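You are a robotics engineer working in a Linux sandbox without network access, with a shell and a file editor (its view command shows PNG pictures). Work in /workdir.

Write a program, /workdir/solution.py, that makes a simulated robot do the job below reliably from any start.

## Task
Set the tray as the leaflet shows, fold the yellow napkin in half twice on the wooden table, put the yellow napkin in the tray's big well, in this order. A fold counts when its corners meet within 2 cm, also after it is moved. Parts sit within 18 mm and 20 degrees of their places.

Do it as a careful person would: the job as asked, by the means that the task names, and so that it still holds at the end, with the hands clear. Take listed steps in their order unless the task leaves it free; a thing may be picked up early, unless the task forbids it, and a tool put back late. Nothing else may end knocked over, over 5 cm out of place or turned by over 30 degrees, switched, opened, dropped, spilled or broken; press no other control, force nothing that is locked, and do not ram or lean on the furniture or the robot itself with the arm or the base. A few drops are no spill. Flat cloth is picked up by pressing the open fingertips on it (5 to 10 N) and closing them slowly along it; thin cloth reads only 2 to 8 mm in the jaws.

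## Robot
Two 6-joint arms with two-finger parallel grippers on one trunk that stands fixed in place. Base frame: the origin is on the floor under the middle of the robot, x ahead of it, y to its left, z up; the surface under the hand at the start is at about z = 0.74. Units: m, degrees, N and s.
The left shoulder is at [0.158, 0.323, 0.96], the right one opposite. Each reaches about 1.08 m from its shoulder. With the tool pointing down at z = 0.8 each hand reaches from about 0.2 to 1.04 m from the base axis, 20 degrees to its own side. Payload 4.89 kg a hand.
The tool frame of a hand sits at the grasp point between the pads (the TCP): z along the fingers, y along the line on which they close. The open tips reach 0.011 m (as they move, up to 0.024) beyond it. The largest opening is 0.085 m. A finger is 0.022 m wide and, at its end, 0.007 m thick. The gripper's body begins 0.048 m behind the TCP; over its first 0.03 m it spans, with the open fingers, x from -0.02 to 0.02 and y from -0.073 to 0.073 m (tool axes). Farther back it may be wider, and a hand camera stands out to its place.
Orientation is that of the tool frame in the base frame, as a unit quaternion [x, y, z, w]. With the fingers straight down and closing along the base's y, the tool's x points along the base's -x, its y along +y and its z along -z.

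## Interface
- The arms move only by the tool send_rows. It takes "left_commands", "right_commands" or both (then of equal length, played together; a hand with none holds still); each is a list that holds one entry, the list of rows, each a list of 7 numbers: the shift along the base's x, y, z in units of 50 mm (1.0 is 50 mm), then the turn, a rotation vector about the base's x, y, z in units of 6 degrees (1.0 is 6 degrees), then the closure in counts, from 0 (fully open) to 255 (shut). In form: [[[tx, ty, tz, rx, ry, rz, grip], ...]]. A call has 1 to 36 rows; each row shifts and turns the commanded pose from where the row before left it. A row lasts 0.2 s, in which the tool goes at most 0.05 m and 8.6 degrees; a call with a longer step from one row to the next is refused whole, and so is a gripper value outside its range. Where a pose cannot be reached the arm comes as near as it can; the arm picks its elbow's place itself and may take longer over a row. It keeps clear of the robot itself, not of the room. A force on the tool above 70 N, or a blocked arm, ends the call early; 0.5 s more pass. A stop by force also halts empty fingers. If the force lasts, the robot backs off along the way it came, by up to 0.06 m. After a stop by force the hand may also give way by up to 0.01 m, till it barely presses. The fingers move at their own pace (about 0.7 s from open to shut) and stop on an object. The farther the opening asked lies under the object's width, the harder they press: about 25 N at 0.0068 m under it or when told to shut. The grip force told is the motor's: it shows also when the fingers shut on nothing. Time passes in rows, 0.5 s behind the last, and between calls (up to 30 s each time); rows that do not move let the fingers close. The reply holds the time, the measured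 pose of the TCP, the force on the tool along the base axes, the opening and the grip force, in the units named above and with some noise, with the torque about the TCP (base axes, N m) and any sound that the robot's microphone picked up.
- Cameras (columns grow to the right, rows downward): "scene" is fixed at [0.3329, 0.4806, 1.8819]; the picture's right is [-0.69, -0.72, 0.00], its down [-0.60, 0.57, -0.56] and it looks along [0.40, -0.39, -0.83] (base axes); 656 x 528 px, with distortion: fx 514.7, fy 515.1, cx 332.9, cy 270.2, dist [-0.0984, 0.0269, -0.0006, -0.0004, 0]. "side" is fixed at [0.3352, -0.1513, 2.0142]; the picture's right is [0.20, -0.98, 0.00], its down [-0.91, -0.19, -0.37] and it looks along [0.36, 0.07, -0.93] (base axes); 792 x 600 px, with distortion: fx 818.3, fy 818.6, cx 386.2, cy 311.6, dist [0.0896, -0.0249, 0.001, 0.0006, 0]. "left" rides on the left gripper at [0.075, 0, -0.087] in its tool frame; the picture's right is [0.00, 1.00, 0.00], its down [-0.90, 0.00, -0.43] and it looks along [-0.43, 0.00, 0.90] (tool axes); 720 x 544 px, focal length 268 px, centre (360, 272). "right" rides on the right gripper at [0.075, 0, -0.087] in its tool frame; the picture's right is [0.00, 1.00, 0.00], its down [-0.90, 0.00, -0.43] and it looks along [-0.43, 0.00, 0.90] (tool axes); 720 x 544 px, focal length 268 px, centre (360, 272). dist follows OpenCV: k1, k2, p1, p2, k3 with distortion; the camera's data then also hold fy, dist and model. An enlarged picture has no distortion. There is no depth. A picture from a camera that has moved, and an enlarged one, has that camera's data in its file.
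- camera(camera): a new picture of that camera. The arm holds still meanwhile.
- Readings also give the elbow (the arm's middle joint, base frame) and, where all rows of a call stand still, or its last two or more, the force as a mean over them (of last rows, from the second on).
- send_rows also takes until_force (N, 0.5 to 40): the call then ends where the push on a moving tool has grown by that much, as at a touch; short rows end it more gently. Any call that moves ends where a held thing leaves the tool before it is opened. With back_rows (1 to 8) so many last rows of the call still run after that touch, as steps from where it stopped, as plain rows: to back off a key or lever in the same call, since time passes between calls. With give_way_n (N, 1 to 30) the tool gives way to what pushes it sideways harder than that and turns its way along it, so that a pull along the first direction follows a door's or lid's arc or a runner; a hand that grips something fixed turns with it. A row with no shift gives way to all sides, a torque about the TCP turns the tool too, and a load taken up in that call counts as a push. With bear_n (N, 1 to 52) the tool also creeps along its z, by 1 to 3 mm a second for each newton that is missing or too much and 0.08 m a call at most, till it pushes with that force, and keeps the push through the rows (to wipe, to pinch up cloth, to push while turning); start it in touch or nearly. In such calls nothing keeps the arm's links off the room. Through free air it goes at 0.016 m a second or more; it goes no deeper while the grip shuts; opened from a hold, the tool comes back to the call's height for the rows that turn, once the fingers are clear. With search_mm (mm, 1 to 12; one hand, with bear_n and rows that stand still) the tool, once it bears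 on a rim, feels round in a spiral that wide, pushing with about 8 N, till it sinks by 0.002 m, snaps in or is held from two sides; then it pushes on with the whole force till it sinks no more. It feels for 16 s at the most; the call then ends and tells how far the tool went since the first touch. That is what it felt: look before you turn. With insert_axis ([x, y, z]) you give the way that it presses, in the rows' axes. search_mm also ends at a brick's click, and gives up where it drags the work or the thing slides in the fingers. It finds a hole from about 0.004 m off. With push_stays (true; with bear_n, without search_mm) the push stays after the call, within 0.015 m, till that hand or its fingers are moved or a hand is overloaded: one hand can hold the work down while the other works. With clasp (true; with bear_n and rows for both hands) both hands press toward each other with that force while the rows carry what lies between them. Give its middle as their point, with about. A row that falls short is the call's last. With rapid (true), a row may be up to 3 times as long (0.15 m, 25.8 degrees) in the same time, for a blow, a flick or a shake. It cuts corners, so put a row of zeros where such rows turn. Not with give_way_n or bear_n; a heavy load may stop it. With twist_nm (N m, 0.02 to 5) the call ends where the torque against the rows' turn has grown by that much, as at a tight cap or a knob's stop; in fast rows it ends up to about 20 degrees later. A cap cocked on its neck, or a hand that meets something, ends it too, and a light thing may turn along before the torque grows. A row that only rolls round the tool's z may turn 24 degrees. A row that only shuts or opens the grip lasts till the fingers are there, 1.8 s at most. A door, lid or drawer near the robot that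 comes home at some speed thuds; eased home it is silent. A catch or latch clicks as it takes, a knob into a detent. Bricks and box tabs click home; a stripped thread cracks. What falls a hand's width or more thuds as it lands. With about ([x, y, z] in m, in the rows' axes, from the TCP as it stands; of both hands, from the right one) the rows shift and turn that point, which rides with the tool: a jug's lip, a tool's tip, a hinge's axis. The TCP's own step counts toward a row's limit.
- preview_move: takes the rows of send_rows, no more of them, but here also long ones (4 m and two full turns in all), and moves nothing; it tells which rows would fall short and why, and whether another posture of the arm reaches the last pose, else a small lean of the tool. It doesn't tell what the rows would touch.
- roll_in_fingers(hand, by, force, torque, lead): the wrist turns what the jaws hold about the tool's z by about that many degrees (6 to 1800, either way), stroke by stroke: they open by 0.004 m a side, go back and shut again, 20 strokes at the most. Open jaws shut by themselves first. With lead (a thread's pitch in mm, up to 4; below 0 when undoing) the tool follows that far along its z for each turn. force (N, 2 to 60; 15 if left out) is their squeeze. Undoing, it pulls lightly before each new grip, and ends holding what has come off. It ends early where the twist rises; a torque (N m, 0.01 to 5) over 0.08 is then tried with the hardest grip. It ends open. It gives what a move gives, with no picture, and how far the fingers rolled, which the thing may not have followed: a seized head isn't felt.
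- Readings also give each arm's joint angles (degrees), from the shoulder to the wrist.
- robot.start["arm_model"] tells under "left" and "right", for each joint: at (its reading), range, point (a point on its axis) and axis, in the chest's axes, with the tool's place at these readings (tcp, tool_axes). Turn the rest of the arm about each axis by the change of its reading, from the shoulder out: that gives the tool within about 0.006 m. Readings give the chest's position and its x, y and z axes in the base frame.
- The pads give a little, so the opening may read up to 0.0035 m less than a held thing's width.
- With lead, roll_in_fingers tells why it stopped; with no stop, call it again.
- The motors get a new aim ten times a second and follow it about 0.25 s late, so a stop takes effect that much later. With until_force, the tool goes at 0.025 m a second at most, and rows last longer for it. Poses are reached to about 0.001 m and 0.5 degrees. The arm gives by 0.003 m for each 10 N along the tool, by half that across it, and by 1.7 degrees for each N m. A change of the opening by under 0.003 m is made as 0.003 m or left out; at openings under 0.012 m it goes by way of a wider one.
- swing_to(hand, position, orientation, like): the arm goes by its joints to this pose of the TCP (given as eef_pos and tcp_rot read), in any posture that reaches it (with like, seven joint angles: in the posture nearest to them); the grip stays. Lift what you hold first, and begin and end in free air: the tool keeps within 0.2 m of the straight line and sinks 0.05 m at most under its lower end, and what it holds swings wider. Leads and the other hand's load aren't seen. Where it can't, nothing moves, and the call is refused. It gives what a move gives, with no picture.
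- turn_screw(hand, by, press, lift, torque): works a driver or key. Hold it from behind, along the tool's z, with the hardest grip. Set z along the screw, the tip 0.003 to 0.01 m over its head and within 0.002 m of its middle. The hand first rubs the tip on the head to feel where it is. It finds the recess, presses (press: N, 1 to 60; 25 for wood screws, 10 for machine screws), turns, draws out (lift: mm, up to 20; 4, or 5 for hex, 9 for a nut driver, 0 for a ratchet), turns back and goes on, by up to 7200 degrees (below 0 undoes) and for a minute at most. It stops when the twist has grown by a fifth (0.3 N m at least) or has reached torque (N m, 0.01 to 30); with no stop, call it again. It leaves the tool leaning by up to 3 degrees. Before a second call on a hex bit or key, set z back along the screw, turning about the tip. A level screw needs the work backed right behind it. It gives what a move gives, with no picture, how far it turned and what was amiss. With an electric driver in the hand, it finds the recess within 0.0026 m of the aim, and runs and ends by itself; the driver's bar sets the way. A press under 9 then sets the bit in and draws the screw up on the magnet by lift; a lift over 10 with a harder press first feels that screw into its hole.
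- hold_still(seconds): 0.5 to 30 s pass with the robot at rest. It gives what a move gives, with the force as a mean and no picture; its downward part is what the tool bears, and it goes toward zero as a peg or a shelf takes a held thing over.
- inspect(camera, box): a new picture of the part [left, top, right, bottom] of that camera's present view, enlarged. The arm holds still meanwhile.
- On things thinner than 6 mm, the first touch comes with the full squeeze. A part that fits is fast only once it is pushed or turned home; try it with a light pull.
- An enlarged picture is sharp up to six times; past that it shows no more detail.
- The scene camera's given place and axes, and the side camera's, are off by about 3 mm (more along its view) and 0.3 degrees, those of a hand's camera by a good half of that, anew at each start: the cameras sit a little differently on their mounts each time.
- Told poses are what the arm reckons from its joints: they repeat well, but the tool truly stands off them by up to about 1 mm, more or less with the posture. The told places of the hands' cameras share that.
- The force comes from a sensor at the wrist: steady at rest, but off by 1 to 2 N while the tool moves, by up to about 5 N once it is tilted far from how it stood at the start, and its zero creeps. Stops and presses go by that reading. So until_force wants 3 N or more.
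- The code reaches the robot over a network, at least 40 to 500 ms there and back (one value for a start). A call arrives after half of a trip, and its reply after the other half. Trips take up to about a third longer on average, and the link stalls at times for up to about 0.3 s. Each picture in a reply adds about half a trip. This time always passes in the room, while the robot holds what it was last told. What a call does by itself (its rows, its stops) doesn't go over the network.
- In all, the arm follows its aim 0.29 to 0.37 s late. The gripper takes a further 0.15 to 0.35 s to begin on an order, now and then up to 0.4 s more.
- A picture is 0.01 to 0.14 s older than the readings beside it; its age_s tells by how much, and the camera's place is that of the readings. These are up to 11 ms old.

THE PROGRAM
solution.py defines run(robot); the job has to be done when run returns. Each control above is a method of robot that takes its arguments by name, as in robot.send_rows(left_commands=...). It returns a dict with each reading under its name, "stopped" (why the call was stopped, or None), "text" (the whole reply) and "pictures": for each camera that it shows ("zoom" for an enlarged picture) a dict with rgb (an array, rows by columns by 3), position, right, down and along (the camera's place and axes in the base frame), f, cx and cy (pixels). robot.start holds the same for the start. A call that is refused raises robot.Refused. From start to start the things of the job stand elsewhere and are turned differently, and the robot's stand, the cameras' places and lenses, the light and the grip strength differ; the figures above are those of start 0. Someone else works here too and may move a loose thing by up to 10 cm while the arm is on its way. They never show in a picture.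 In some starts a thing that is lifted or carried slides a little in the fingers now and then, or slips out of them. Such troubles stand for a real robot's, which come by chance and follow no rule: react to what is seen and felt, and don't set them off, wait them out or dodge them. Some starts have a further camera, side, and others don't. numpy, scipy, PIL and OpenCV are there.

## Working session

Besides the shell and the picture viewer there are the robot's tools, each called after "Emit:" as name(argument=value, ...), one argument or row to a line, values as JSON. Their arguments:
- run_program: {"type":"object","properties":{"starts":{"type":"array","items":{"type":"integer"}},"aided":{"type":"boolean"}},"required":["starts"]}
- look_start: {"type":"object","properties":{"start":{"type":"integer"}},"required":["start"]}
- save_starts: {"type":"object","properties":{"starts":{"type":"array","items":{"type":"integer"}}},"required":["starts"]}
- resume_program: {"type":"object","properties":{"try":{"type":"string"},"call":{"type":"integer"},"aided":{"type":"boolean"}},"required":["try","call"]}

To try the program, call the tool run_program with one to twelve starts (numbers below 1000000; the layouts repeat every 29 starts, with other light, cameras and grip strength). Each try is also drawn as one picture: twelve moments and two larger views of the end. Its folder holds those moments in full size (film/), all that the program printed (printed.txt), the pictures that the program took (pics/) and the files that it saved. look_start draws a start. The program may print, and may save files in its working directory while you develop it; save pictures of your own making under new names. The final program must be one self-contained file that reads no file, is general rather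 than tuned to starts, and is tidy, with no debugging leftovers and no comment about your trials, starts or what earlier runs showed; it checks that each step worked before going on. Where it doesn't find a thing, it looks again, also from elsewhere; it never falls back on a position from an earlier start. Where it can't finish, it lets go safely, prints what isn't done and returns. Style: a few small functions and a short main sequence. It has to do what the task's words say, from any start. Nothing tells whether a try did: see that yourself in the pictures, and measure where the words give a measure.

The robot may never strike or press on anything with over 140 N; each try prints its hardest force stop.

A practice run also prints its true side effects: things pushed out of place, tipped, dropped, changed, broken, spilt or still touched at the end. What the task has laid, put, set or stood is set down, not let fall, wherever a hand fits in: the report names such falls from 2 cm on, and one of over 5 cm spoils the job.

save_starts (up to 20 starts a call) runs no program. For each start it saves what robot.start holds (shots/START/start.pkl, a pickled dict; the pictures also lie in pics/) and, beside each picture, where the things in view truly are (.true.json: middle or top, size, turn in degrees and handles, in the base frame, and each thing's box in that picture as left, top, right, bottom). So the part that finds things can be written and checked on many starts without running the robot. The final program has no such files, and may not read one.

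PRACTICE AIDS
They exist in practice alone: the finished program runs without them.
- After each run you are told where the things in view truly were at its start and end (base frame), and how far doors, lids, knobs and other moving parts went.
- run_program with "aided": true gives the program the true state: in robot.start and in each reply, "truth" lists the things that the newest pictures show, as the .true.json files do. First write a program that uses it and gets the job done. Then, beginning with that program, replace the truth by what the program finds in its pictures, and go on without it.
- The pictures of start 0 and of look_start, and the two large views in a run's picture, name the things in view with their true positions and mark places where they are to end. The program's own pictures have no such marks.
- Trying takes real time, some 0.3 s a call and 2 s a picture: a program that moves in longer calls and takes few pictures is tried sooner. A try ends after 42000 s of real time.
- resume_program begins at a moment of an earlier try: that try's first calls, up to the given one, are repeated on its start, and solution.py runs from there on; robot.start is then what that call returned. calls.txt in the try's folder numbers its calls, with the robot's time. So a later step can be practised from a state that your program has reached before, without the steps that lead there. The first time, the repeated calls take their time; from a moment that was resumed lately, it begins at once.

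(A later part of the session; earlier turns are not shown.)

```bash
cd /workdir && cat src/2_sight.py
```

```text
# ---------------------------------------------------------------- sight

class View:
    """A hand camera's picture as maps of colours, which are judged against the table's wood."""

    def __init__(self, picture):
        self.place = np.array(picture["position"])
        self.axes = np.array([picture["right"], picture["down"], picture["along"]])
        self.focal, self.centre = picture["f"], np.array([picture["cx"], picture["cy"]])
        log = np.log(cv2.GaussianBlur(picture["rgb"].astype(np.float32), (0, 0), 0.7) + 4)
        red, yellow, light = log[..., 0] - log[..., 1], log[..., 1] - log[..., 2], log[..., 1]
        wood = np.array([0.23, 0.36, 5.0])
        for spread in (0.12, 0.08, 0.06, 0.05, 0.05):
            like = (np.hypot(1.5 * (red - wood[0]), yellow - wood[1]) < spread) & (light > 4.2)
            if like.sum() > 500:
                wood = np.median([red[like], yellow[like], light[like]], axis=1)
        red, yellow, light = red - wood[0], yellow - wood[1], light - wood[2]
        fingers = (light < -0.75) & (np.hypot(red + 0.15, yellow + 0.27) < 0.2)
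        fingers[:295] = False
        cloth = ramp(yellow - 2.5 * red, 0.02, 0.11) * ramp(red, -0.25, -0.2) * ramp(yellow, -0.33, -0.27)
        cloth = np.where(log[..., 0] > np.log(254), ramp(abs(yellow), 0.1, 0.18), cloth)
        self.maps = maps = {
            "seen": 1.0 - cv2.dilate(fingers.astype(np.uint8), np.ones((7, 7))),
            "wood": ramp(np.hypot(1.5 * red, yellow), 0.16, 0.1),
            "white": ramp(yellow, -0.08, -0.18) * ramp(red, -0.3, -0.22) * ramp(red, 0.03, -0.04),
            "yellow": ramp(yellow - 2 * red, 0.06, 0.16) * ramp(red, -0.22, -0.15) * ramp(yellow, -0.1, 0.0),
            "green": ramp(red, -0.15, -0.28) * ramp(yellow - red, 0.0, 0.1),
            "orange": ramp(red, 0.08, 0.16) * ramp(yellow, 0.03, 0.13),
            "red": ramp(red - yellow, 0.25, 0.5),
            "blue": ramp(red, -0.16, -0.26) * ramp(yellow, -0.22, -0.34),
            "cloth": ramp(cv2.GaussianBlur(cloth, (0, 0), 1.2), 0.25, 0.6),
            "checks": ramp(yellow, 0.3, 0.45) * ramp(red, 0.2, 0.15)}
        maps["plain"] = 1 - maps["yellow"]
        maps["crumbs"] = np.maximum(maps["green"], maps["orange"])

    def at(self, colour, points):
        """The colour's share (0 to 1) where these points of the room show; 0 outside the picture."""
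        rays = (points - self.place) @ self.axes.T
        pixels = rays[..., :2] / np.maximum(rays[..., 2:], 1e-3) * self.focal + self.centre
        return map_coordinates(self.maps[colour], [pixels[..., 1], pixels[..., 0]], order=1)

    def cast(self, xy, height, foot=TABLE_Z):
        """Where a point this high over the level foot seems to lie on that level."""
        return self.place[:2] + (xy - self.place[:2]) * (self.place[2] - foot) / (self.place[2] - foot - height)


def circle(radius, z, middle=(0.0, 0.0)):
    """An outline: rows of x, y, z and the outward normal."""
    normals = unit(np.arange(28) * 360 / 28)
    return np.c_[lifted(radius * normals + middle, z), normals]


def oblong(length, width, z, middle=(0.0, 0.0), slope=0.0):
    rows = []
    for side, (out, span) in enumerate([(length, width), (width, length)] * 2):
        for along in np.linspace(-0.42, 0.42, max(4, round(20 * span / (length + width)))):
            x, y = unit(90 * side) * out / 2 + unit(90 * side + 90) * span * along
            rows.append([x + middle[0], y + middle[1], z + slope * (x + length / 2), *unit(90 * side)])
    return np.array(rows)


@dataclass
class Shape:
    """How a thing looks: outlines at some heights, their colour, and spots with the least share of a colour."""
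    outlines: list
    colour: str
    marks: list
    good: float
    period: int = 0
    blur: float = 0.005

    def _score(self, view, places, foot, margin):
        """How well the thing would match the view at each place, from 0 to 1."""
        turn = np.exp(1j * np.radians(places[:, 2:]))

        def turned(xy):
            points = (xy[:, 0] + 1j * xy[:, 1]) * turn
            return np.stack([points.real, points.imag], -1)

        normals = turned(self.outlines[0][:, 3:])
        casts = np.array([view.cast(turned(o) + places[:, None, :2], o[:, 2:3], foot) for o in self.outlines])
        edge = np.take_along_axis(casts, (casts * normals).sum(-1).argmax(0)[None, ..., None], 0)[0]
        inner, outer = lifted(edge - margin * normals, foot), lifted(edge + margin * normals, foot)
        seen = view.at("seen", inner) * view.at("seen", outer)
        contrast = (view.at(self.colour, inner) - view.at(self.colour, outer)) * seen
        score = contrast.sum(1) / np.maximum(seen.sum(1), 0.5 * seen.shape[1])
        for spots, colour, share in self.marks:
            spots = lifted(turned(spots) + places[:, None, :2], foot + spots[:, 2])
            seen = view.at("seen", spots)
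            found = ((view.at(colour, spots) * seen).sum(1) + 0.5 * share) / (seen.sum(1) + 0.5)
            score *= 0.2 + 0.8 * ramp(found, max(0.0, share - 0.3), share)
        return score

    def score(self, views, places, foot, margin):
        chunks = np.array_split(places, 1 + len(places) // 3000)
        return np.concatenate([np.mean([self._score(view, chunk, foot, margin) for view in views], 0) for chunk in chunks])

    def refine(self, views, place, foot=TABLE_Z):
        """The best match near this place, and its score."""
        pixel = norm(views[0].place - [*place[:2], foot]) / views[0].focal
        swing = np.degrees(1 / norm(self.outlines[0][:, :2]).max()) * (np.arange(-2, 3) if self.period else np.zeros(1))
        for step in self.blur * np.array([0.6, 0.3, 0.15]):
            places = np.concatenate([lifted(grid(place, 3 * step, step), place[2] + step * turn) for turn in swing])
            scores = self.score(views, places, foot, max(step, 0.3 * self.blur, 1.5 * pixel))
            place = places[scores > scores.max() - 0.004].mean(0)
        return place, scores.max()

    def find(self, views, points, foot=TABLE_Z, yaws=None):
        """The best match among these points, and its score."""
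        spots, colour, _ = self.marks[0]
        points = points[np.max([view.at(colour, lifted(points, foot + spots[0, 2])) for view in views], 0) > 0.5]
        if not len(points):
            return None, 0.0
        yaws = np.arange(0.0, max(self.period, 1), 10) if yaws is None else yaws
        places = np.concatenate([lifted(points, yaw) for yaw in yaws])
        order = np.argsort(-self.score(views, places, foot, self.blur))
        return max((self.refine(views, places[k], foot) for k in order[:3]), key=lambda match: match[1])


@dataclass
class Part:
    """A part of the set: its look, its size, and how the fingers take it."""
    shape: Shape
    radius: float
    height: float
    width: float
    opening: float
    tips: float
    turns: tuple = tuple(range(0, 360, 15))
    ahead: float = 0.0


TRAY = Shape([oblong(0.36, 0.22, 0.012)], "blue", [(circle(0.03, 0), "blue", 0.3)], 0.5, 180, 0.012)
MATS = Shape([np.r_[oblong(0.043, 0.063, 0, (0.067, 0)), circle(0.032, 0, (0.13, 0.05)), circle(0.032, 0, (0.13, -0.05))]],
             "orange", [], 0.2, 360)
TABLE = Shape([oblong(0.575, 1.17, 0, (0.2875, 0))], "wood", [(circle(0.005, 0, (0.02, 0)), "seen", 0.01)], 0.3, 360, 0.015)
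LEAFLET = Shape([oblong(0.11, 0.42, 0, (0.055, 0), 1.37)], "white", [(circle(0.005, 0.02), "white", 0.01)], 0.25, 360, 0.012)
CORNER = Shape([np.array([row for step in np.linspace(0.004, 0.05, 10) for row in ([step, 0, 0.001, 0, -1], [0, step, 0.001, -1, 0])])],
               "cloth", [(circle(0.006, 0.001, (0.014, 0.014)), "cloth", 0.7)], 0.6, 360, 0.008)
PARTS = {
    "glass": Part(Shape([circle(0.021, 0.058)], "white",
                        [(circle(0.012, 0.058), "white", 0.8), (circle(0.025, 0.04), "yellow", 0.2)], 0.5, 0, 0.008),
                  0.028, 0.068, 0.056, 0.08, 0.016),
    "saucer": Part(Shape([circle(0.03, 0.008), circle(0.028, 0.002)], "white",
                         [(circle(0.015, 0.005), "white", 0.8), (circle(0.033, 0.005), "plain", 0.9)], 0.65),
                   0.03, 0.009, 0.06, 0.08, 0.0015),
    "pot": Part(Shape([circle(0.027, 0.035), circle(0.025, 0.002)], "crumbs",
                      [(circle(0.008, 0.032), "orange", 0.6), (circle(0.025, 0.035), "green", 0.4)], 0.33),
                0.027, 0.035, 0.054, 0.078, 0.008),
    "rest": Part(Shape([oblong(0.056, 0.036, 0.012), oblong(0.056, 0.036, 0.002)], "white",
                       [(circle(0.01, 0.007), "white", 0.8), (oblong(0.064, 0.044, 0.007), "plain", 0.9)], 0.65, 180),
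                 0.032, 0.013, 0.056, 0.076, 0.003, (90, -90)),
    "lid": Part(Shape([circle(0.027, 0.004)], "green", [(circle(0.012, 0.005), "green", 0.8)], 0.55),
                0.027, 0.026, 0.015, 0.04, 0.014),
    "spoon": Part(Shape([oblong(0.085, 0.013, 0.011), oblong(0.085, 0.013, 0.002)], "red",
                        [(oblong(0.05, 0.002, 0.008), "red", 0.8), (oblong(0.024, 0.008, 0.005, (0.08, 0)), "white", 0.5)], 0.55, 360),
                  0.012, 0.012, 0.014, 0.034, 0.005, (0, 180), 0.016),
}
```

```bash
cd /workdir && cat src/3_room.py src/4_tray.py
```

```text
# ---------------------------------------------------------------- the table and what is on it

class Room:
    """What is known of the table and its things, and the ways of the hands between them."""

    def __init__(self, robot):
        self.arms = Arms(robot)
        self.tray = self.table = self.leaflet = None
        self.places, self.feet, self.set_down = {}, {}, set()
        self.heap = np.zeros((0, 2))

    def spots(self, step, margin=0.0):
        """A grid over the table top."""
        local = grid(np.array([0.2875, 0.0]), 0.585, step)
        return from_frame(self.table, local[(abs(local - [0.2875, 0.0]) < np.array([0.2875, 0.585]) - margin).all(1)])

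    def ground(self, xy):
        return FLOOR_Z if (abs(to_frame(self.tray, xy)) < [0.18, 0.11]).all() else TABLE_Z

    def discs(self, but=None):
        """The parts as upright discs: x, y, radius and top."""
        discs = [[9.0, 9.0, 0.0, 0.0]]
        for name, place in self.places.items():
            steps = np.arange(-0.04, 0.1, 0.015) if name == "spoon" else [0.0]
            discs += [[*from_frame(place, [step, 0]), PARTS[name].radius, self.feet[name] + PARTS[name].height]
                      for step in steps if name != but]
        return np.array(discs)

    def from_leaflet(self, points):
        ahead, left = to_frame(self.leaflet, points).T
        return np.hypot(np.maximum(0.59 * (points[:, 2] - TABLE_Z) - 0.81 * ahead, 0), np.maximum(abs(left) - 0.21, 0))

    def from_heap(self, points):
        return norm(points[:, None, :2] - self.heap).min(1, initial=1.0) - 0.012

    def free_round(self, points, but=None):
        """How far the bare table reaches round each point."""
        discs = self.discs(but)
        return np.min([(norm(points[:, None] - discs[:, :2]) - discs[:, 2]).min(1), self.from_heap(points),
                       self.from_leaflet(lifted(points, TABLE_Z)), (abs(to_frame(self.tray, points)) - [0.18, 0.11]).max(1),
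                       0.02 + (np.array([0.2875, 0.585]) - abs(to_frame(self.table, points) - [0.2875, 0])).min(1)], 0)

    def clearance(self, pose, width, discs):
        centres, radii = hand_balls(pose, width)
        gaps = np.hypot(np.maximum(norm(centres[:, None, :2] - discs[:, :2]) - discs[:, 2], 0),
                        np.maximum(centres[:, None, 2] - discs[:, 3], 0))
        return (np.minimum(gaps.min(1), self.from_leaflet(centres)) - radii).min()

    def travel(self, hand, goal, opening=None, speed=0.2):
        """Takes a hand to a pose over the things on the table and in front of the leaflet."""
        arms, start = self.arms, self.arms.pose(hand)
        height = max(min(start[2], goal[2]), TABLE_Z + 0.125)
        way = [shifted(pose, max(0.0, height - pose[2])) for pose in (start, goal)]
        if self.leaflet is not None and norm(start[:2] - goal[:2]) > 0.15:
            front = to_frame(self.table, from_frame(self.leaflet, [[0, 0.21], [0, -0.21]]))[:, 0].min() - 0.05
            way[1:1] = [shifted(pose, 0, -max(0.0, to_frame(self.table, pose)[0] - front) * unit(self.table[2])) for pose in way]
        way = [pose for pose, after in zip(way, [*way[1:], goal]) if norm(pose - after) > 0.002] + [goal]
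        arms.go({hand: way}, speed, opening)

    def make_way(self, hand):
        """Parks the other hand: the left one near its shoulder, the right one over the tray."""
        other = HANDS[hand == "left"]
        if other == "left":
            park = np.array([*(self.arms.base["left"] + [0.4, 0.05, 0.08]), 0, 0, 0])
        else:
            park = np.array([*from_frame(self.tray, [-0.15, -0.02]), TABLE_Z + 0.3, self.tray[2], 0, 0])
        if norm(self.arms.pose(other)[:3] - park[:3]) > 0.02:
            self.travel(other, park, OPEN)

    def look(self, xy, height, hand=None, yaw=None):
        """A view of xy, from the nearer hand unless one is named."""
        hand = hand or min(HANDS, key=lambda h: norm(xy - self.arms.base[h][:2]))
        self.make_way(hand)
        self.travel(hand, self.arms.view_pose(hand, xy, height, yaw), OPEN)
        return self.arms.view(hand)

    def find_tray(self):
        """Finds the tray, and which way round it stands."""
        for camera in ("right", "scene", "left", "right", "scene"):
            place, score = TRAY.find([self.arms.view(camera)], grid(self.arms.base["right"] + [0.5, 0, 0], 0.7, 0.015), FLOOR_Z)
            if score < TRAY.good:
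                continue
            view = self.look(place[:2], 0.4, "right")
            place, score = TRAY.find([view], grid(place, 0.15, 0.01), FLOOR_Z)
            if score > 0.8:
                matches = [MATS.refine([view], place + [0, 0, half], FLOOR_Z)[1] for half in (0, 180)]
                if max(matches) > MATS.good:
                    self.tray = place + [0, 0, 180 * np.argmax(matches)]
                    return view
        raise Trouble("the tray was not found")

    def survey(self):
        """Finds the tray, the table, the leaflet, the napkin and the parts."""
        views = [self.find_tray()]
        for aim in ((-0.09, 0.33), (-0.04, 0.66), (-0.15, 0.15), (0.05, 0.45)):
            views.append(self.look(from_frame(self.tray, aim), 0.42, yaw=self.tray[2]))
            if len(views) < 3:
                continue
            yaws = self.tray[2] + np.arange(-20, 21, 4)
            table, sure = TABLE.find(views, from_frame(self.tray, grid(np.array([-0.25, 0.3]), 0.21, 0.015)), yaws=yaws[3:-3])
            leaflet, surer = LEAFLET.find(views, from_frame(self.tray, grid(np.array([0.2, 0.35]), 0.3, 0.015)), yaws=yaws)
            if sure > TABLE.good and surer > LEAFLET.good:
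                self.table, self.leaflet = table, leaflet
                self.spot_heap(views[1])
                self.spot_parts(views, PARTS)
                return
        raise Trouble("the table or the leaflet was not found")

    def spot_heap(self, view):
        """Notes where the crumpled napkin lies."""
        points = self.spots(0.004)
        points = points[view.at("checks", lifted(points, TABLE_Z + 0.005)) > 0.5]
        points = points[self.from_leaflet(lifted(points, TABLE_Z)) > 0]
        if len(points):
            points = points[norm(points - np.median(points, 0)) < 0.18]
            self.heap = np.unique(np.round(points / 0.015), axis=0) * 0.015

    def spot_parts(self, views, names, reach=None):
        """Notes the named parts that stand on the table in these views, or near their last places; returns their names."""
        found = []
        for name in (name for name in PARTS if name in names):
            shape, matches = PARTS[name].shape, []
            points = self.spots(0.005) if reach is None else grid(self.places[name], reach, 0.004)
            points = points[self.from_leaflet(lifted(points, TABLE_Z)) > 0]
            for view in views:
                clear = np.ones(len(points), bool)
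                if name in ("saucer", "rest") and "glass" in self.places:
                    clear = norm(points - view.cast(self.places["glass"][:2], 0.055)) > 0.03
                place, score = shape.find([view], points[clear])
                if score > shape.good:
                    matches.append((score - norm(place[:2] - view.place[:2]), tuple(place)))
            if matches:
                self.places[name] = np.array(max(matches)[1])
                self.feet[name] = self.ground(self.places[name])
                found.append(name)
        return found

    def seek(self, name, last=None):
        """Looks for a part, first round its last place and then all over the table."""
        aims = [] if last is None else [last[:2]]
        aims += [from_frame(self.table, aim) for aim in ((0.15, 0.3), (0.4, 0.4), (0.2, 0), (0.12, 0.5), (0.25, -0.3), (0.3, 0.2))]
        for aim in aims:
            if self.spot_parts([self.look(aim, 0.36)], [name]):
                return
        raise Trouble(f"the {name} was not found")


# ---------------------------------------------------------------- setting the tray

# The leaflet's steps in order: the part, what it stands on, its place on that, and the height of its foot over the tray's floor.
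SETTING = {
    "saucer": ("tray", (0.13, 0.05, 0), 0.0),
    "glass": ("saucer", (0, 0, 0), 0.004),
    "pot": ("tray", (0.13, -0.05, 0), 0.0),
    "rest": ("tray", (0.067, 0, 90), 0.0),
    "lid": ("pot", (0, 0, 0), 0.029),
    "spoon": ("rest", (0, 0.01, -90), 0.009),
}
HOVER = 0.1


@dataclass
class Grip:
    """How a hand holds a part: its yaw against the part's, and its lean ahead and aside."""
    name: str
    hand: str
    turn: float
    pitch: float
    roll: float

    def pose(self, place, foot):
        part, yaw = PARTS[self.name], place[2] + self.turn
        return tip_pose(from_frame(place, [part.ahead, 0]), foot + part.tips, yaw,
                        self.pitch * unit(yaw) + self.roll * unit(yaw + 90), part.width)


def aim_for(room, name):
    """The place and foot height that the leaflet gives a part."""
    support, (ahead, left, turn), rise = SETTING[name]
    origin = room.tray if support == "tray" else np.array([*room.places[support][:2], room.tray[2]])
    return np.array([*from_frame(origin, [ahead, left]), origin[2] + turn]), FLOOR_Z + rise


def strain(room, grip, place, foot, discs):
    """How awkward this grip is at this place; infinite where the hand cannot get there."""
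    pose = grip.pose(place, foot)
    wrist = pose[:3] - 0.242 * rotation(pose).apply([0, 0, 1])
    if not room.arms.reaches(grip.hand, shifted(pose, 0.025)) or to_frame(room.tray, wrist)[1] < -0.09:
        return np.inf
    opening = PARTS[grip.name].opening
    gap = room.clearance(pose, opening, discs)
    cloth = room.from_heap(from_frame(pose[[0, 1, 3]], [[0, opening / 2], [0, -opening / 2]])).min()
    twist = abs(wrap(pose[3] - room.arms.outward(grip.hand, pose)))
    tight = np.inf if gap < -0.006 else 2500 * max(0.0, 0.012 - gap) + 30 * ramp(cloth, 0.02, 0.0)
    return grip.pitch + 4 * abs(grip.roll) + 0.05 * twist + tight


def grips(room, name, hand, place, foot, leans):
    """The hand's possible grips of a part with their strains, the easiest first."""
    discs = room.discs(but=name)
    options = [Grip(name, hand, turn, *lean) for turn, lean in product(PARTS[name].turns, leans)]
    strains = [strain(room, grip, place, foot, discs) for grip in options]
    return [(strains[k], options[k]) for k in np.argsort(strains) if strains[k] < np.inf]


def easiest_way(room, grip, aim, foot, period):
    """Of the aim's turns by the period, the one at which the grip is easiest, with its strain."""
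    discs = room.discs(but=grip.name)
    discs = discs[norm(discs[:, :2] - aim[:2]) > 0.02] if foot > TABLE_Z else discs
    aims = [aim + [0, 0, turn] for turn in range(0, 360, period)]
    return min(((strain(room, grip, place, foot, discs), place) for place in aims), key=lambda way: way[0])


def direct_plan(room, name, place, foot):
    """The right hand's easiest way to take a part from this place to the tray: strain, grip and aim."""
    aim, aim_foot = aim_for(room, name)
    plans = [(np.inf, None, None)]
    for pitch in (0, 10, 20):
        for cost, grip in grips(room, name, "right", place, foot, [(pitch, 0)])[:2]:
            more, turned = easiest_way(room, grip, aim, aim_foot, PARTS[name].shape.period or 15)
            plans.append((cost + more, grip, turned))
    return min(plans, key=lambda plan: plan[0])


def relay_plan(room, name):
    """A grip and a free spot of the table, for a part that cannot go to the tray in one move."""
    leans = list(product((0, 10, 20, 26, 32), (0, 4, -4) if name in ("saucer", "rest") else (0, 8, -8, 16, -16)))
    options = [option for hand in HANDS for option in grips(room, name, hand, room.places[name], room.feet[name], leans)[:2]]
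    spots = room.spots(0.02, 0.05)
    free = room.free_round(spots) - (0.06 if name == "spoon" else 0.03)
    for _, grip in sorted(options, key=lambda option: option[0]):
        far = np.max([norm(spots - room.arms.base[hand][:2]) for hand in (grip.hand, "right")], 0)
        plans = []
        for k in [k for k in np.argsort(np.maximum(far, 0.88) - np.minimum(free, 0.05)) if free[k] > 0.008][:12]:
            for turn in (0, 180) if PARTS[name].shape.period else (0,):
                spot = np.array([*spots[k], room.arms.outward("right", spots[k]) + PARTS[name].turns[0] + turn])
                cost, spot = easiest_way(room, grip, spot, TABLE_Z, PARTS[name].shape.period or 15)
                if cost < np.inf and (name != "spoon" or room.free_round(from_frame(spot, [[0.085, 0]]))[0] > 0.025):
                    plans.append((cost + direct_plan(room, name, spot, TABLE_Z)[0], tuple(spot)))
            if plans and min(plans)[0] < 60:
                break
        if plans and min(plans)[0] < np.inf:
            return grip, np.array(min(plans)[1])
    return None, None


def draw_nearer(room, name):
    """Presses a fingertip on a flat part that no grip can reach, and slides it toward the robot."""
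    arms, place, discs, ways = room.arms, room.places[name], room.discs(but=name), []
    for hand, lean, yaw, swerve in product(HANDS, (0, 20, 30, 38, 46), range(0, 360, 30), (0, 30, -30)):
        out = arms.outward(hand, place)
        pose = tip_pose(place[:2], TABLE_Z + PARTS[name].height, out + yaw, lean * unit(out), 0.0)
        if arms.reaches(hand, shifted(pose, 0.01)) and hand_balls(pose, 0.0)[0][4, 2] > TABLE_Z + 0.05:
            track = -np.outer((0.0, 0.03, 0.06, 0.09), unit(out + swerve))
            gap = min(room.clearance(shifted(pose, 0, step), 0.0, discs) for step in track)
            free = room.free_round(place[:2] + track[1:], but=name).min() - PARTS[name].radius
            ways.append((min(gap, 0.015) + min(free, 0.015) - 0.0001 * (lean + abs(swerve)), gap, hand, pose, track[-1]))
    _, gap, hand, pose, shift = max(ways, key=lambda way: way[0], default=(0, -1, 0, 0, 0))
    if gap < -0.006 or name not in ("saucer", "rest", "spoon"):
        raise Trouble(f"no hand can take the {name}")
    room.make_way(hand)
    room.travel(hand, shifted(pose, HOVER), 0.0)
    arms.go({hand: [shifted(pose, 0.05), shifted(pose, 0.008)]}, 0.1)
    arms.move({hand: [shifted(pose, -0.012)]}, 0.02, until_force=4)
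    arms.move({hand: [shifted(arms.pose(hand), 0, shift)]}, 0.04)
    arms.go({hand: [shifted(arms.pose(hand), HOVER)]}, 0.12)
    room.seek(name, room.places.pop(name) + [*shift, 0])


def sighted(room, view, name, place, foot):
    """The part's exact place if the view shows it at about this one, else None."""
    shape = PARTS[name].shape
    match, score = shape.refine([view], shape.refine([view], place, foot)[0], foot)
    return match if score > 0.4 * shape.good else None


def pick(room, grip):
    """Closes in on a part, looking again at each height; tells whether it is held."""
    arms, hand, name, part = room.arms, grip.hand, grip.name, PARTS[grip.name]
    planned, foot = room.places[name], room.feet[name]
    room.make_way(hand)
    room.travel(hand, shifted(grip.pose(planned, foot), HOVER), part.opening)
    for rise in (part.height - part.tips + 0.012, 0.0, None):
        view = arms.view(hand)
        place = sighted(room, view, name, room.places[name], foot)
        if place is None or norm(place[:2] - room.places[name][:2]) > (0.015 if rise else 0.01):
            break
        if rise is None:
            arms.jaws([hand], 0.0)
            if abs(arms.width(hand) - part.width) < 0.005:
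                return True
            arms.jaws([hand], part.opening)
            break
        room.places[name] = place
        pose = shifted(grip.pose(place, foot), rise)
        arms.move({hand: [pose]}, 0.12) if rise else arms.move({hand: [pose]}, 0.025, until_force=5)
        if norm(arms.pose(hand)[:3] - pose[:3]) > 0.005:
            break
    arms.go({hand: [shifted(arms.pose(hand), 0.02), shifted(grip.pose(planned, foot), HOVER)]}, 0.12)
    relocate(room, name, hand)
    return False


def relocate(room, name, hand):
    """Finds a part again that is not where it was thought to be."""
    view = room.arms.view(hand)
    place = sighted(room, view, name, room.places[name], room.feet[name])
    if place is not None:
        room.places[name] = place
    elif not room.spot_parts([view], [name], 0.14):
        room.seek(name, room.places.pop(name))


def follow_tray(room, view):
    """Takes note if the tray, with what is on it, stands elsewhere than was thought."""
    place, score = TRAY.find([view], grid(room.tray, 0.15, 0.015), FLOOR_Z, room.tray[2] + np.arange(-30, 31, 6))
    if score > max(0.8, TRAY.score([view], room.tray[None], FLOOR_Z, TRAY.blur)[0] + 0.3):
        for name in (name for name in room.places if room.feet[name] > TABLE_Z):
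            old = room.places[name]
            room.places[name] = np.array([*from_frame(place, to_frame(room.tray, old)), old[2] + place[2] - room.tray[2]])
        room.tray = place


def seat(arms, hand, pose, recessed):
    """Lowers the held part till it touches; where it lands on a rim, feels round for the recess."""
    for step in [(0, 0), (1, 0), (-1, 0), (0, 1), (0, -1), (2, 0), (-2, 0), (1, 1), (-1, -1), (1, -1), (-1, 1), (0, 0)]:
        aim = shifted(pose, 0, 0.003 * np.array(step) @ unit(pose[3] + np.array([0, 90])))
        arms.move({hand: [shifted(aim, 0.011)]}, 0.06)
        arms.move({hand: [shifted(aim, -0.008)]}, 0.012, until_force=3.5)
        if not recessed or arms.pose(hand)[2] < pose[2] + 0.002:
            return
        arms.move({hand: [shifted(aim, 0.011)]}, 0.06)


def carry(room, grip, aim, foot):
    """Takes the held part to the aim and sets it down by touch."""
    arms, hand, name, part = room.arms, grip.hand, grip.name, PARTS[grip.name]
    start = arms.pose(hand)
    high = start[2] - grip.pose(room.places[name], room.feet[name])[2]
    room.set_down.discard(name)
    try:
        arms.go({hand: [shifted(start, 0.03), shifted(start, HOVER)]}, 0.12)
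        room.travel(hand, shifted(grip.pose(aim, foot), HOVER), speed=0.16)
        view, pose = arms.view(hand), grip.pose(aim, foot)
        offset = arms.pose(hand) - pose
        held = sighted(room, view, name, aim + [*offset[:2], 0], foot + offset[2] - high)
        slide = 0.0 if held is None else (held[:2] - aim[:2] - offset[:2]) @ unit(pose[3])
        if foot > TABLE_Z:
            before = aim_for(room, name)[0]
            follow_tray(room, view)
            aim = aim + aim_for(room, name)[0] - before
        pose = shifted(grip.pose(aim, foot), high, -slide * unit(pose[3]))
        arms.go({hand: [shifted(pose, 0.06), shifted(pose, 0.02)]}, 0.12)
    except Trouble:
        if abs(arms.width(hand) - part.width) < 0.005:
            raise
    if abs(arms.width(hand) - part.width) < 0.005:
        seat(arms, hand, pose, foot > FLOOR_Z)
        room.places[name], room.feet[name] = aim, foot
        room.set_down.add(name)
        arms.jaws([hand], min(part.opening, part.width + 0.016))
        arms.go({hand: [shifted(arms.pose(hand), 0.04), shifted(pose, HOVER)]}, 0.15)
    else:
        room.places[name][:2], room.feet[name] = arms.pose(hand)[:2], room.ground(arms.pose(hand))
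        arms.go({hand: [shifted(arms.pose(hand), max(0.0, start[2] + HOVER - arms.pose(hand)[2]))]}, 0.12, part.opening)
    relocate(room, name, hand)


def in_place(room, name):
    if name not in room.set_down or room.feet[name] == TABLE_Z:
        return False
    miss, period = room.places[name] - aim_for(room, name)[0], PARTS[name].shape.period
    return norm(miss[:2]) < 0.009 and (not period or abs(wrap(miss[2], period)) < 10)


def set_part(room, name):
    """Brings a part to its place on the tray, by way of a spot on the table if it must."""
    for _ in range(8):
        if name not in room.places:
            room.seek(name)
        if in_place(room, name):
            return
        cost, grip, aim = direct_plan(room, name, room.places[name], room.feet[name])
        foot = aim_for(room, name)[1]
        if cost > 75:
            (grip, aim), foot = relay_plan(room, name), TABLE_Z
        if grip is None:
            draw_nearer(room, name)
        elif pick(room, grip):
            carry(room, grip, aim, foot)
    if not in_place(room, name):
        raise Trouble(f"the {name} would not stay in its place")
```

```bash
cd /workdir && cat src/5_napkin.py dev/m2.py dev/wrap.py ik.py
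```

```text
# ---------------------------------------------------------------- folding the napkin

SIDE = 0.315
INSET = 0.014
HEM = 0.02


def outline(room, view):
    """The rim of the napkin as the view shows it, or None."""
    ahead, left = np.meshgrid(np.arange(0.0, 0.575, 0.002), np.arange(-0.585, 0.585, 0.002))
    points = lifted(from_frame(room.table, np.stack([ahead, left], -1)), TABLE_Z + 0.003)
    free = room.from_leaflet(points.reshape(-1, 3)).reshape(ahead.shape) > 0.005
    checks = (view.at("checks", points) > 0.5) & free
    cloth = (view.at("cloth", points) > 0.5) & free & (cv2.dilate(checks.astype(np.uint8), np.ones((27, 27))) > 0)
    cloth = cv2.morphologyEx(cv2.medianBlur(cloth.astype(np.uint8), 3), cv2.MORPH_CLOSE, np.ones((5, 5)))
    rim = max(cv2.findContours(cloth, cv2.RETR_EXTERNAL, cv2.CHAIN_APPROX_NONE)[0], key=cv2.contourArea, default=None)
    return None if rim is None or cv2.contourArea(rim) < 1200 else points[rim[:, 0, 1], rim[:, 0, 0], :2]


def look_at_napkin(room, xy, height=0.34):
    """A view that shows the whole napkin, and its rim."""
    for aim in (xy, *(from_frame(room.table, spot) for spot in ((0.15, 0.1), (0.15, 0.4), (0.15, -0.25)))):
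        for _ in range(3):
            view = room.look(aim, height, yaw=room.table[2])
            rim = outline(room, view)
            if rim is None:
                break
            middle = rim.mean(0)
            aim = (rim.min(0) + rim.max(0)) / 2
            if view.at("seen", lifted(rim + 0.012 * (rim - middle) / norm(rim - middle)[:, None], TABLE_Z)).min() > 0.5:
                return view, rim
            height = min(height + 0.05, 0.42)
    raise Trouble("the napkin was not found")


def corners(view, rim):
    """The right-angled corners of the rim with their scores; the cloth lies between a corner's yaw and its left."""
    places = np.concatenate([lifted(rim[::2], yaw) for yaw in range(0, 360, 10)])
    scores, found = CORNER.score([view], places, TABLE_Z, CORNER.blur), []
    while scores.max() > 0.5:
        found.append(CORNER.refine([view], places[scores.argmax()]))
        scores[norm(places[:, :2] - places[scores.argmax(), :2]) < 0.04] = 0
    return [(place, score) for place, score in found if score > CORNER.good]


def packet(rim, yaw):
    """The box round a folded napkin: its place, turned about like yaw, and its size ahead and to the left."""
    turn = cv2.minAreaRect(rim.astype(np.float32))[2]
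    frame = np.array([0.0, 0.0, yaw + wrap(turn - yaw, 90)])
    low, high = np.percentile(to_frame(frame, rim), [2, 98], axis=0)
    return np.array([*from_frame(frame, (low + high) / 2), frame[2]]), high - low


@dataclass
class Pinch:
    """A hold on the napkin's edge: where, the way into the cloth, and the hand's yaw and pitch."""
    hand: str
    edge: np.ndarray
    inward: float
    yaw: float
    pitch: float = 0.0
    outside: float = 0.008
    inside: float = 0.025

    def pose(self):
        """One open fingertip is to stand on the cloth and the other, a little lower, beside it."""
        middle = self.edge + (self.inside - self.outside) / 2 * unit(self.inward)
        return tip_pose(middle, TABLE_Z, self.yaw, self.pitch * unit(self.yaw) + 3 * unit(self.inward), self.inside + self.outside)


def fingertips(arms, hand, xy, height, yaw, lean=(0.0, 0.0)):
    """The pose with the shut fingertips at xy, leaning outward as far as the arm needs it."""
    for more in range(0, 46, 2):
        pose = tip_pose(xy, TABLE_Z + height, yaw, lean + more * unit(arms.outward(hand, xy)), 0.0)
        if arms.reaches(hand, pose):
            break
    return pose


def holding(arms, hands):
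    return all(0.0007 < arms.width(hand) < 0.012 for hand in hands)


def pinch_up(room, pinches):
    """Presses the open fingertips down and sweeps the edge against the inner one; tells whether all hands hold."""
    arms = room.arms
    if len(pinches) == 1:
        room.make_way(pinches[0].hand)
    for pinch in pinches:
        room.travel(pinch.hand, shifted(pinch.pose(), 0.07), pinch.inside + pinch.outside)
    arms.go({pinch.hand: [shifted(pinch.pose(), 0.01)] for pinch in pinches}, 0.12)
    for pinch in pinches:
        hand, width = pinch.hand, pinch.inside + pinch.outside
        arms.move({hand: [shifted(pinch.pose(), -0.005)]}, 0.02, until_force=4)
        step = lifted(width / 12 * unit(pinch.inward), 0.0)
        arms.send({hand: [(step * (k > 0), np.zeros(3), width * (1 - k / 6)) for k in range(7)]}, bear_n=7)
        arms.opening[hand] = 0.0
    return holding(arms, [pinch.hand for pinch in pinches])


def let_go(arms, hands, outward, smooth=0.025):
    """Opens the fingers, strokes the hem that they held outward, presses it flat and lifts the hands."""
    held = {hand: arms.pose(hand) for hand in hands}
    arms.jaws(hands, 0.03, 0.012 * unit(outward), 3)
    arms.move({hand: [shifted(pose, -0.001, (0.012 + smooth) * unit(outward))] for hand, pose in held.items()}, 0.04)
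    arms.go({hand: [shifted(arms.pose(hand), 0.035)] for hand in hands}, 0.12)
    arms.go({hand: [shifted(pose, 0.03, 0.008 * unit(outward)), shifted(pose, 0.008, 0.008 * unit(outward))] for hand, pose in held.items()}, 0.08, 0.0)
    for hand, pose in held.items():
        arms.move({hand: [shifted(pose, -0.012, 0.008 * unit(outward))]}, 0.02, until_force=4)
    arms.go({hand: [shifted(pose, 0.03, 0.008 * unit(outward)), shifted(pose, HOVER)] for hand, pose in held.items()}, 0.12)


def workplace(room):
    """The point of the table's near edge at which both arms fold most easily, and the hand that works nearer to that edge."""
    def stretch(left, near):
        spots = {near: [(-0.04, 0.16), (-0.04, -0.16)], HANDS[near == "left"]: [(0.17, 0.16), (0.17, -0.16)]}
        spots["left"].append((0.08, 0.14))
        spots["right"].append((0.08, -0.14))
        return max(norm(from_frame(room.table, np.array(spots[hand]) + [0, left]) - room.arms.base[hand][:2]).max() for hand in HANDS)

    left, near = min(product(np.arange(0.0, 0.3, 0.01), HANDS), key=lambda way: stretch(*way) + 0.02 * (way[1] == "left"))
    return np.array([*from_frame(room.table, [0, left]), room.table[2]]), near


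def corner_pinch(room, hand, corner):
    """The hand's pinch at its end of an edge, looking along that edge; None if it cannot get there."""
    side = 1 if hand == "left" else -1
    along = corner[2] + 45 - 45 * side
    for pitch in (0, 8, 16, 24):
        pinch = Pinch(hand, corner[:2] + INSET * unit(along), along + 90 * side, along, pitch)
        if room.arms.reaches(hand, pinch.pose()) and room.clearance(pinch.pose(), 0.04, room.discs()) > 0.005:
            return pinch if to_frame(room.table, corner)[0] > 0.008 else None
    return None


def elbow_room(room, hand, points, reach):
    """How far these points lie inside the part of the table where the hand can work."""
    ahead, left = to_frame(room.table, points).T
    return np.min([reach - norm(points - room.arms.base[hand][:2]), ahead - 0.015, 0.56 - ahead, 0.56 - left,
                   room.from_leaflet(lifted(points, TABLE_Z)) - 0.04, to_frame(room.tray, points)[:, 1] - 0.14], 0)


def slide_plan(room, rim, found):
    """The hand, corner and goal of the slide that spreads the napkin and brings two of its corners into reach."""
    plans = []
    for (corner, score), hand in product(found, HANDS):
        start, tail = corner[:2] + 0.03 * unit(corner[2] + 45), rim[norm(rim - corner[:2]).argmax()]
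        goals = room.spots(0.015, 0.03)
        goals = goals[norm(goals - tail) > max(1.36 * SIDE, norm(start - tail) + 0.01)]
        half = (goals - tail) / norm(goals - tail)[:, None] * SIDE / np.sqrt(2)
        square = [goals - 0.865 * half + side for side in (half, half @ [[0, 1], [-1, 0]], -half, half @ [[0, -1], [1, 0]])]
        pairs = [np.min([elbow_room(room, "left", left, 0.93), elbow_room(room, "right", right, 0.925),
                         (left - right) @ unit(room.table[2] + 90) - 0.12], 0) for left, right in zip(square, square[1:] + square[:1])]
        track = np.min([elbow_room(room, hand, start + share * (goals - start), 0.99) for share in np.linspace(0, 1, 6)], 0)
        worth = np.minimum(np.max(pairs, 0), 0.04) + 0.3 * score - 0.1 * norm(goals - start) + np.minimum(track, 0.01)
        worth[(track < -0.005) | (to_frame(room.table, goals - half)[:, 0] < 0.17)] = -np.inf
        if len(goals):
            plans.append((worth.max(), hand, start, goals[worth.argmax()]))
    worth, *plan = max(plans, key=lambda plan: plan[0], default=[-np.inf])
    if worth == -np.inf:
        raise Trouble("no corner of the napkin can be pulled")
    return plan


def slide(room, hand, start, goal):
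    """Presses the shut fingertips on the cloth and draws it over the table."""
    arms = room.arms
    way = [fingertips(arms, hand, xy, 0.0, arms.outward(hand, start)) for xy in np.linspace(start, goal, 4)]
    room.make_way(hand)
    room.travel(hand, shifted(way[0], 0.07), 0.0)
    arms.go({hand: [shifted(way[0], 0.012)]}, 0.12)
    arms.move({hand: [shifted(way[0], -0.005)]}, 0.02, until_force=4)
    arms.move({hand: [shifted(pose, arms.pose(hand)[2] - way[0][2]) for pose in way[1:]]}, 0.07, bear_n=5)
    arms.go({hand: [shifted(arms.pose(hand), 0.02), shifted(arms.pose(hand), HOVER)]}, 0.12)


def free_edge(room, spot):
    """Spreads the napkin till one whole edge lies straight and free; returns a pinch for each of its ends."""
    for _ in range(6):
        view, rim = look_at_napkin(room, spot)
        found, pairs = corners(view, rim), []
        for (left, first), (right, second) in product(found, found):
            edge, along = right[:2] - left[:2], bearing(right[:2] - left[:2])
            if (abs(norm(edge) - SIDE) < 0.014 and max(abs(wrap(left[2] - along)), abs(wrap(right[2] - 90 - along))) < 14
                    and abs(wrap(along + 90 - room.table[2])) < 75):
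                pairs.append((first + second, [corner_pinch(room, "left", left), corner_pinch(room, "right", right)]))
        for _, pinches in sorted(pairs, key=lambda pair: -pair[0]):
            if all(pinches):
                return pinches
        hand, start, goal = slide_plan(room, rim, found)
        slide(room, hand, start, goal)
        spot = goal + 0.2 * unit(bearing(rim.mean(0) - goal))
    raise Trouble("no edge of the napkin came free")


def fold_first(room, bench, pinches):
    """Lets the napkin hang, draws it flat over the table's edge and lays the held corners back on the other two."""
    arms = room.arms

    def draw(frame, way, speed):
        arms.go({hand: [fingertips(arms, hand, from_frame(frame, [ahead, side * (SIDE / 2 - INSET - 0.002)]), height, frame[2] - 90 * side)
                        for ahead, height in way] for hand, side in zip(HANDS, (1, -1))}, speed)

    if not pinch_up(room, pinches):
        raise Trouble("the napkin's corners were not caught")
    draw(bench, [(0.09, 0.1), (0.09, 0.31), (-0.06, 0.31), (-0.05, 0.2)], 0.2)
    draw(bench, [(0.15, 0.21), (0.18, 0.2), (0.21, 0.135)], 0.12)
    ends = []
    for hand, side in zip(HANDS, (1, -1)):
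        points = grid(from_frame(bench, [0.04, side * SIDE / 2]), 0.05, 0.004)
        ends.append(CORNER.find([arms.view(hand)], points, yaws=bench[2] - 45 - 45 * side + np.arange(-20, 21, 10)))
    if min(score for _, score in ends) < CORNER.good:
        raise Trouble("the lower corners do not lie flat")
    left, right = (place[:2] for place, _ in ends)
    edge = np.array([*(left + right) / 2, bearing(left - right) - 90])
    draw(edge, [(HEM + 0.1, 0.09), (HEM + 0.03, 0.04), (HEM, 0.012), (HEM, 0.006)], 0.12)
    let_go(arms, HANDS, edge[2] + 180)
    return from_frame(edge, [SIDE / 4, 0])


def fold_second(room, place, size, near):
    """Takes the left end of the halved napkin with both hands and turns it over onto the right end."""
    arms, yaw = room.arms, place[2]
    span = size[0] / 2 - INSET
    hands = {near: (-span, 22), HANDS[near == "left"]: (span, 0)}
    pinches = [Pinch(hand, from_frame(place, [ahead, size[1] / 2]), yaw - 90, yaw, pitch, 0.008, 0.028) for hand, (ahead, pitch) in hands.items()]
    if not pinch_up(room, pinches[::-1]):
        raise Trouble("the end of the halved napkin was not caught")
    end = size[1] / 2 - HEM
    way = [(end - 0.03, 0.04, 0), (0, 0.1, 0), (0.04 - end, 0.05, TILT), (-end, 0.02, TILT), (-end, 0.009, TILT)]
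    arms.go({hand: [fingertips(arms, hand, from_frame(place, [ahead, left]), height, yaw, pitch * unit(yaw) + tilt * unit(yaw + 90))
                    for left, height, tilt in way] for hand, (ahead, pitch) in hands.items()}, 0.1)
    let_go(arms, HANDS, yaw - 90)
    return from_frame(place, [0, -SIDE / 4])


def lay_in_well(room, place, size):
    """Lifts the folded napkin by its four corners and lays it out along the diagonal of the big well."""
    arms, inward = room.arms, room.tray[2] + 45
    pinch = Pinch("right", from_frame(place, -size / 2), place[2] + 45, place[2] - 45, 0, 0.016, 0.05)
    if not pinch_up(room, [pinch]):
        raise Trouble("the folded napkin was not caught")
    well = from_frame(room.tray, [-0.072, 0])
    way = [(pinch.edge + 0.09 * unit(pinch.inward), 0.08), (pinch.edge + 0.1 * unit(pinch.inward), 0.22)]
    way += [(well + ahead * unit(inward), height + 0.005)
            for ahead, height in ((0.1, 0.22), (0.11, 0.185), (0.06, 0.14), (-0.04, 0.05), (-0.07, 0.015), (-0.07, 0.008))]
    arms.go({"right": [fingertips(arms, "right", xy, height, inward - 90) for xy, height in way]}, 0.12)
    let_go(arms, ["right"], inward + 180, 0.0)
    return well

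TILT = 0
def napkin(room):
    bench, near = workplace(room); SPY.say('bench', to_frame(room.table, bench).round(3), near)
    pinches = free_edge(room, room.heap.mean(0))
    spot = fold_first(room, bench, pinches)
    place, size = packet(look_at_napkin(room, spot)[1], bench[2]); SPY.say('packet', place.round(3), size.round(3))
    spot = fold_second(room, place, size, near)
    place, size = packet(look_at_napkin(room, spot, .24)[1], bench[2]); SPY.say('packet', place.round(3), size.round(3))
    spot = lay_in_well(room, place, size)
    place, size = packet(look_at_napkin(room, spot, .24)[1], bench[2]); SPY.say('packet', to_frame(room.tray, place).round(3), size.round(3))
def run(robot):
    room = Room(robot)
    try:
        if robot.start['time_s'] > 1:
            MATS.good = -1; ft = Room.find_tray
            def ft2(self):
                v = ft(self); self.tray[2] = wrap(self.tray[2], 180); return v
            Room.find_tray = ft2; Room.spot_parts = lambda *a: []
        room.survey()
        if robot.start['time_s'] < 1:
            for name in SETTING:
                set_part(room, name)
        napkin(room)
    except Trouble as trouble:
        print("Not done:", trouble); SPY.say('TROUBLE', trouble)


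import pickle, time, traceback, sys
NAMES = dict(saucer='small saucer', glass='small pudding glass', pot='crumb pot', rest='spoon rest', lid='crumb pot lid', spoon='red sundae spoon')
class Spy:
    def __init__(s, robot):
        s.r, s.start, s.Refused, s.log, s.T, s.n, s.t = robot, robot.start, robot.Refused, [], {}, 0, 0
        s.f = open('trace.txt', 'w'); s.take(robot.start)
    def take(s, r):
        for t in r.get('truth', []): s.T[t['name']] = t
    def say(s, *a): print(f'[{s.n} {s.t}]', *a, file=s.f, flush=True)
    def send_rows(s, **k):
        s.n += 1; r = s.r.send_rows(**k); s.t = r['time_s']
        if r['stopped'] and 'as much as was asked' not in r['stopped']: s.say('STOP', r['stopped'])
        for l in r['text'].split('\n'):
            if 'out of reach' in l or 'sound' in l or 'heard' in l: s.say(l)
        return r
    def camera(s, camera):
        s.n += 1; r = s.r.camera(camera=camera); s.take(r); p = dict(r['pictures'][camera])
        p['rgb'] = cv2.imencode('.jpg', p['rgb'], [cv2.IMWRITE_JPEG_QUALITY, 97, cv2.IMWRITE_JPEG_SAMPLING_FACTOR, cv2.IMWRITE_JPEG_SAMPLING_FACTOR_444])[1]
        f = sys._getframe(1); tags = []
        while f and len(tags) < 5: tags.append(f.f_code.co_name); f = f.f_back
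        s.log.append(dict(n=s.n, cam=camera, pic=p, truth=r.get('truth'), tag='<'.join(tags[1:])))
        return r
    def __getattr__(s, k): s.n += 1; return getattr(s.r, k)
def terr(name, place):
    t = SPY.T.get(NAMES[name])
    if t is None or place is None: return 'none'
    c = np.array(t['centre'][:2]) - (.028 * unit(t['yaw']) if name == 'spoon' else 0); per = PARTS[name].shape.period
    return f"err {norm(c - place[:2]) * 1000:.1f}" + (f"/{wrap(t['yaw'] - place[2], per):.0f}" if per else '') + f" foot {t['foot_top_z'][0]} tilt {t['tilt']}"
def traced(f, fmt):
    def g(*a, **k):
        r = f(*a, **k); SPY.say(f.__name__, fmt(r, *a)); return r
    return g
sighted = traced(sighted, lambda r, room, view, name, place, foot: f"{name} {terr(name, r)} shift {0 if r is None else norm(r[:2] - place[:2]) * 1000:.1f} score {PARTS[name].shape.refine([view], place if r is None else r, foot)[1]:.2f} foot {foot:.3f}")
pick = traced(pick, lambda r, room, grip: f"{grip} {r} width {room.arms.width(grip.hand)}")
carry = traced(carry, lambda r, room, grip, aim, foot: f"{grip.name} to {aim.round(3).tolist()} {foot} true {SPY.T.get(NAMES[grip.name], {}).get('centre')} tilt {SPY.T.get(NAMES[grip.name], {}).get('tilt')}")
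direct_plan0 = direct_plan
relay_plan = traced(relay_plan, lambda r, room, name: f"{r}")
Room.survey = traced(Room.survey, lambda r, room: f"tray {room.tray.round(3)} table {to_frame(room.tray, room.table).round(3)} {room.table[2] - room.tray[2]:.1f} leaflet {to_frame(room.tray, room.leaflet).round(3)} " + ' '.join(n + ' ' + terr(n, p).split(' foot')[0] for n, p in room.places.items()))
draw_nearer = traced(draw_nearer, lambda r, room, name: f'{name} {room.places[name].round(3)}')
Room.seek = traced(Room.seek, lambda r, room, name, *a: name)
job = run
def run(robot):
    global SPY
    SPY = Spy(robot); t0 = time.time()
    try: job(SPY)
    except Exception: SPY.say(traceback.format_exc()); print('CRASH', traceback.format_exc()[-300:])
    finally: SPY.say('real', round(time.time() - t0)); pickle.dump(SPY.log, open('log.pkl', 'wb'))
seat = traced(seat, lambda r, arms, hand, pose, rec: f"{((arms.pose(hand) - pose)[:3] * 1000).round(1)}")
def ntruth(room=None):
    t = next((t for k, t in SPY.T.items() if 'napkin' in k and 'own_corners' in t), None)
    if t is None: return ''
    C = np.array(t['own_corners']); d = lambda i, j: round(norm(C[i] - C[j]) * 1000)
    return f"C {(np.c_[to_frame(ROOM[0].table, C), C[:, 2] - .74] * 1000).round().astype(int).tolist()} 03:{d(0,3)} 12:{d(1,2)} 01:{d(0,1)} 32:{d(3,2)} 02:{d(0,2)} 13:{d(1,3)} top {t['top_z']}"
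ROOM = []
_ri = Room.__init__
def _init(self, robot): _ri(self, robot); ROOM.append(self)
Room.__init__ = _init
tf = lambda p: [*(to_frame(ROOM[0].table, p) * 1000).round().astype(int).tolist(), round(wrap(p[2] - ROOM[0].table[2]))]
if 'look_at_napkin' in globals():
    look_at_napkin = traced(look_at_napkin, lambda r, *a: ntruth())
    corners = traced(corners, lambda r, *a: ' '.join(f'{tf(p)}:{s:.2f}' for p, s in r))
    pinch_up = traced(pinch_up, lambda r, room, ps: ' '.join(f'{p.hand} {tf([*p.edge, p.inward])} w{room.arms.width(p.hand) * 1000:.1f}' for p in ps))
    slide = traced(slide, lambda r, room, hand, a, b: f'{hand} {tf([*a, 0])[:2]} {tf([*b, 0])[:2]}')
    _lg = let_go
    def let_go(arms, hands, *a):
        arms.view(hands[0]); SPY.say('held', ntruth(), [round(arms.width(h) * 1000, 1) for h in hands]); _lg(arms, hands, *a)
exec(open('src/1_arms.py').read())
import pickle
from scipy.optimize import least_squares
S=pickle.load(open('shots/0/start.pkl','rb')); CH=np.array(S['chest position'])
IDX=[0,1,3,4,5,6]
def fk(hand,q):
    M=S['arm_model'][hand]; R=Rotation.identity(); t=np.zeros(3); pts=[]
    for j,a in zip(IDX,q):
        p=np.array(M['point'][j]); pts.append(R.apply(p)+t+CH)
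        r=Rotation.from_rotvec(np.array(M['axis'][j])*(a-M['at'][j]),degrees=True)
        t=R.apply(p-r.apply(p))+t; R=R*r
    return R.apply(M['tcp'])+t+CH, R*Rotation.from_matrix(np.array(M['tool_axes']).T), np.array(pts)
def ik(hand,pose,q):
    def f(q):
        p,R,_=fk(hand,q); return np.r_[(p-pose[:3])*5,(R*rotation(pose).inv()).as_rotvec()]
    r=least_squares(f,q,x_scale=30); return r.x,np.abs(r.fun).max()
def follow(hand,poses,q=None,n=6):
    q=np.array(S['arm_model'][hand]['at'])[IDX] if q is None else q; out=[]
    q,_=ik(hand,poses[0],q)
    for a,b in zip(poses,poses[1:]):
        for s in np.linspace(0,1,n+1)[1:]: q,e=ik(hand,a+(b-a)*s,q)
        out.append((q.copy(),e))
    return out
TABLES=dict(n1=np.array([.61,-.095,0]),n2=np.array([.66,-.045,0]),n3=np.array([.61,.005,0]),rot=np.array([*from_frame(np.array([.393,-.774,-45]),[-.215,.325]),-45]))
def P(T,u,v,h,yaw,lean,ldir=0):
    p=np.array([*from_frame(T,[u,v]),TABLE_Z+h,T[2]+yaw,*(lean*unit(T[2]+ldir))]); p[:3]-=.024*rotation(p).apply([0,0,1]); return p
if __name__=='__main__':
  for name,T in TABLES.items():
    for v0 in ((.1,) if name!='rot' else (.15,.25)):
        print(name,v0)
        for tag,hand,way in [
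          ('L scoop,turn','left',[P(T,0,v0+.14,.2,0,0),P(T,-.05,v0+.14,.1,-90,0),P(T,0,v0+.14,0,-90,55),P(T,0,v0+.14,0,-90,85),P(T,0,v0,.12,0,85),P(T,0,v0-.14,0,90,85)]),
          ('L turn other','left',[P(T,0,v0+.14,.2,0,0),P(T,-.05,v0+.14,.1,90,0),P(T,0,v0+.14,0,90,85),P(T,0,v0,.12,0,85),P(T,0,v0-.14,0,-90,85)]),
          ('R scoop','right',[P(T,0,v0-.14,.2,0,0),P(T,-.05,v0-.14,.1,90,0),P(T,0,v0-.14,0,90,55)]),
          ('R diag','right',[P(T,0,v0-.14,.2,0,0),P(T,-.05,v0-.14,.1,135,0),P(T,0,v0-.14,0,135,55,45)]),
          ('R diag2','right',[P(T,0,v0-.14,.2,0,0),P(T,-.05,v0-.14,.1,-45,0),P(T,0,v0-.14,0,-45,55,45)])]:
            print('  ',tag,*[f"{q.round().astype(int).tolist()}{'!' if e>.003 else ''}".replace(' ','') for q,e in follow(hand,way)[1:]])
```

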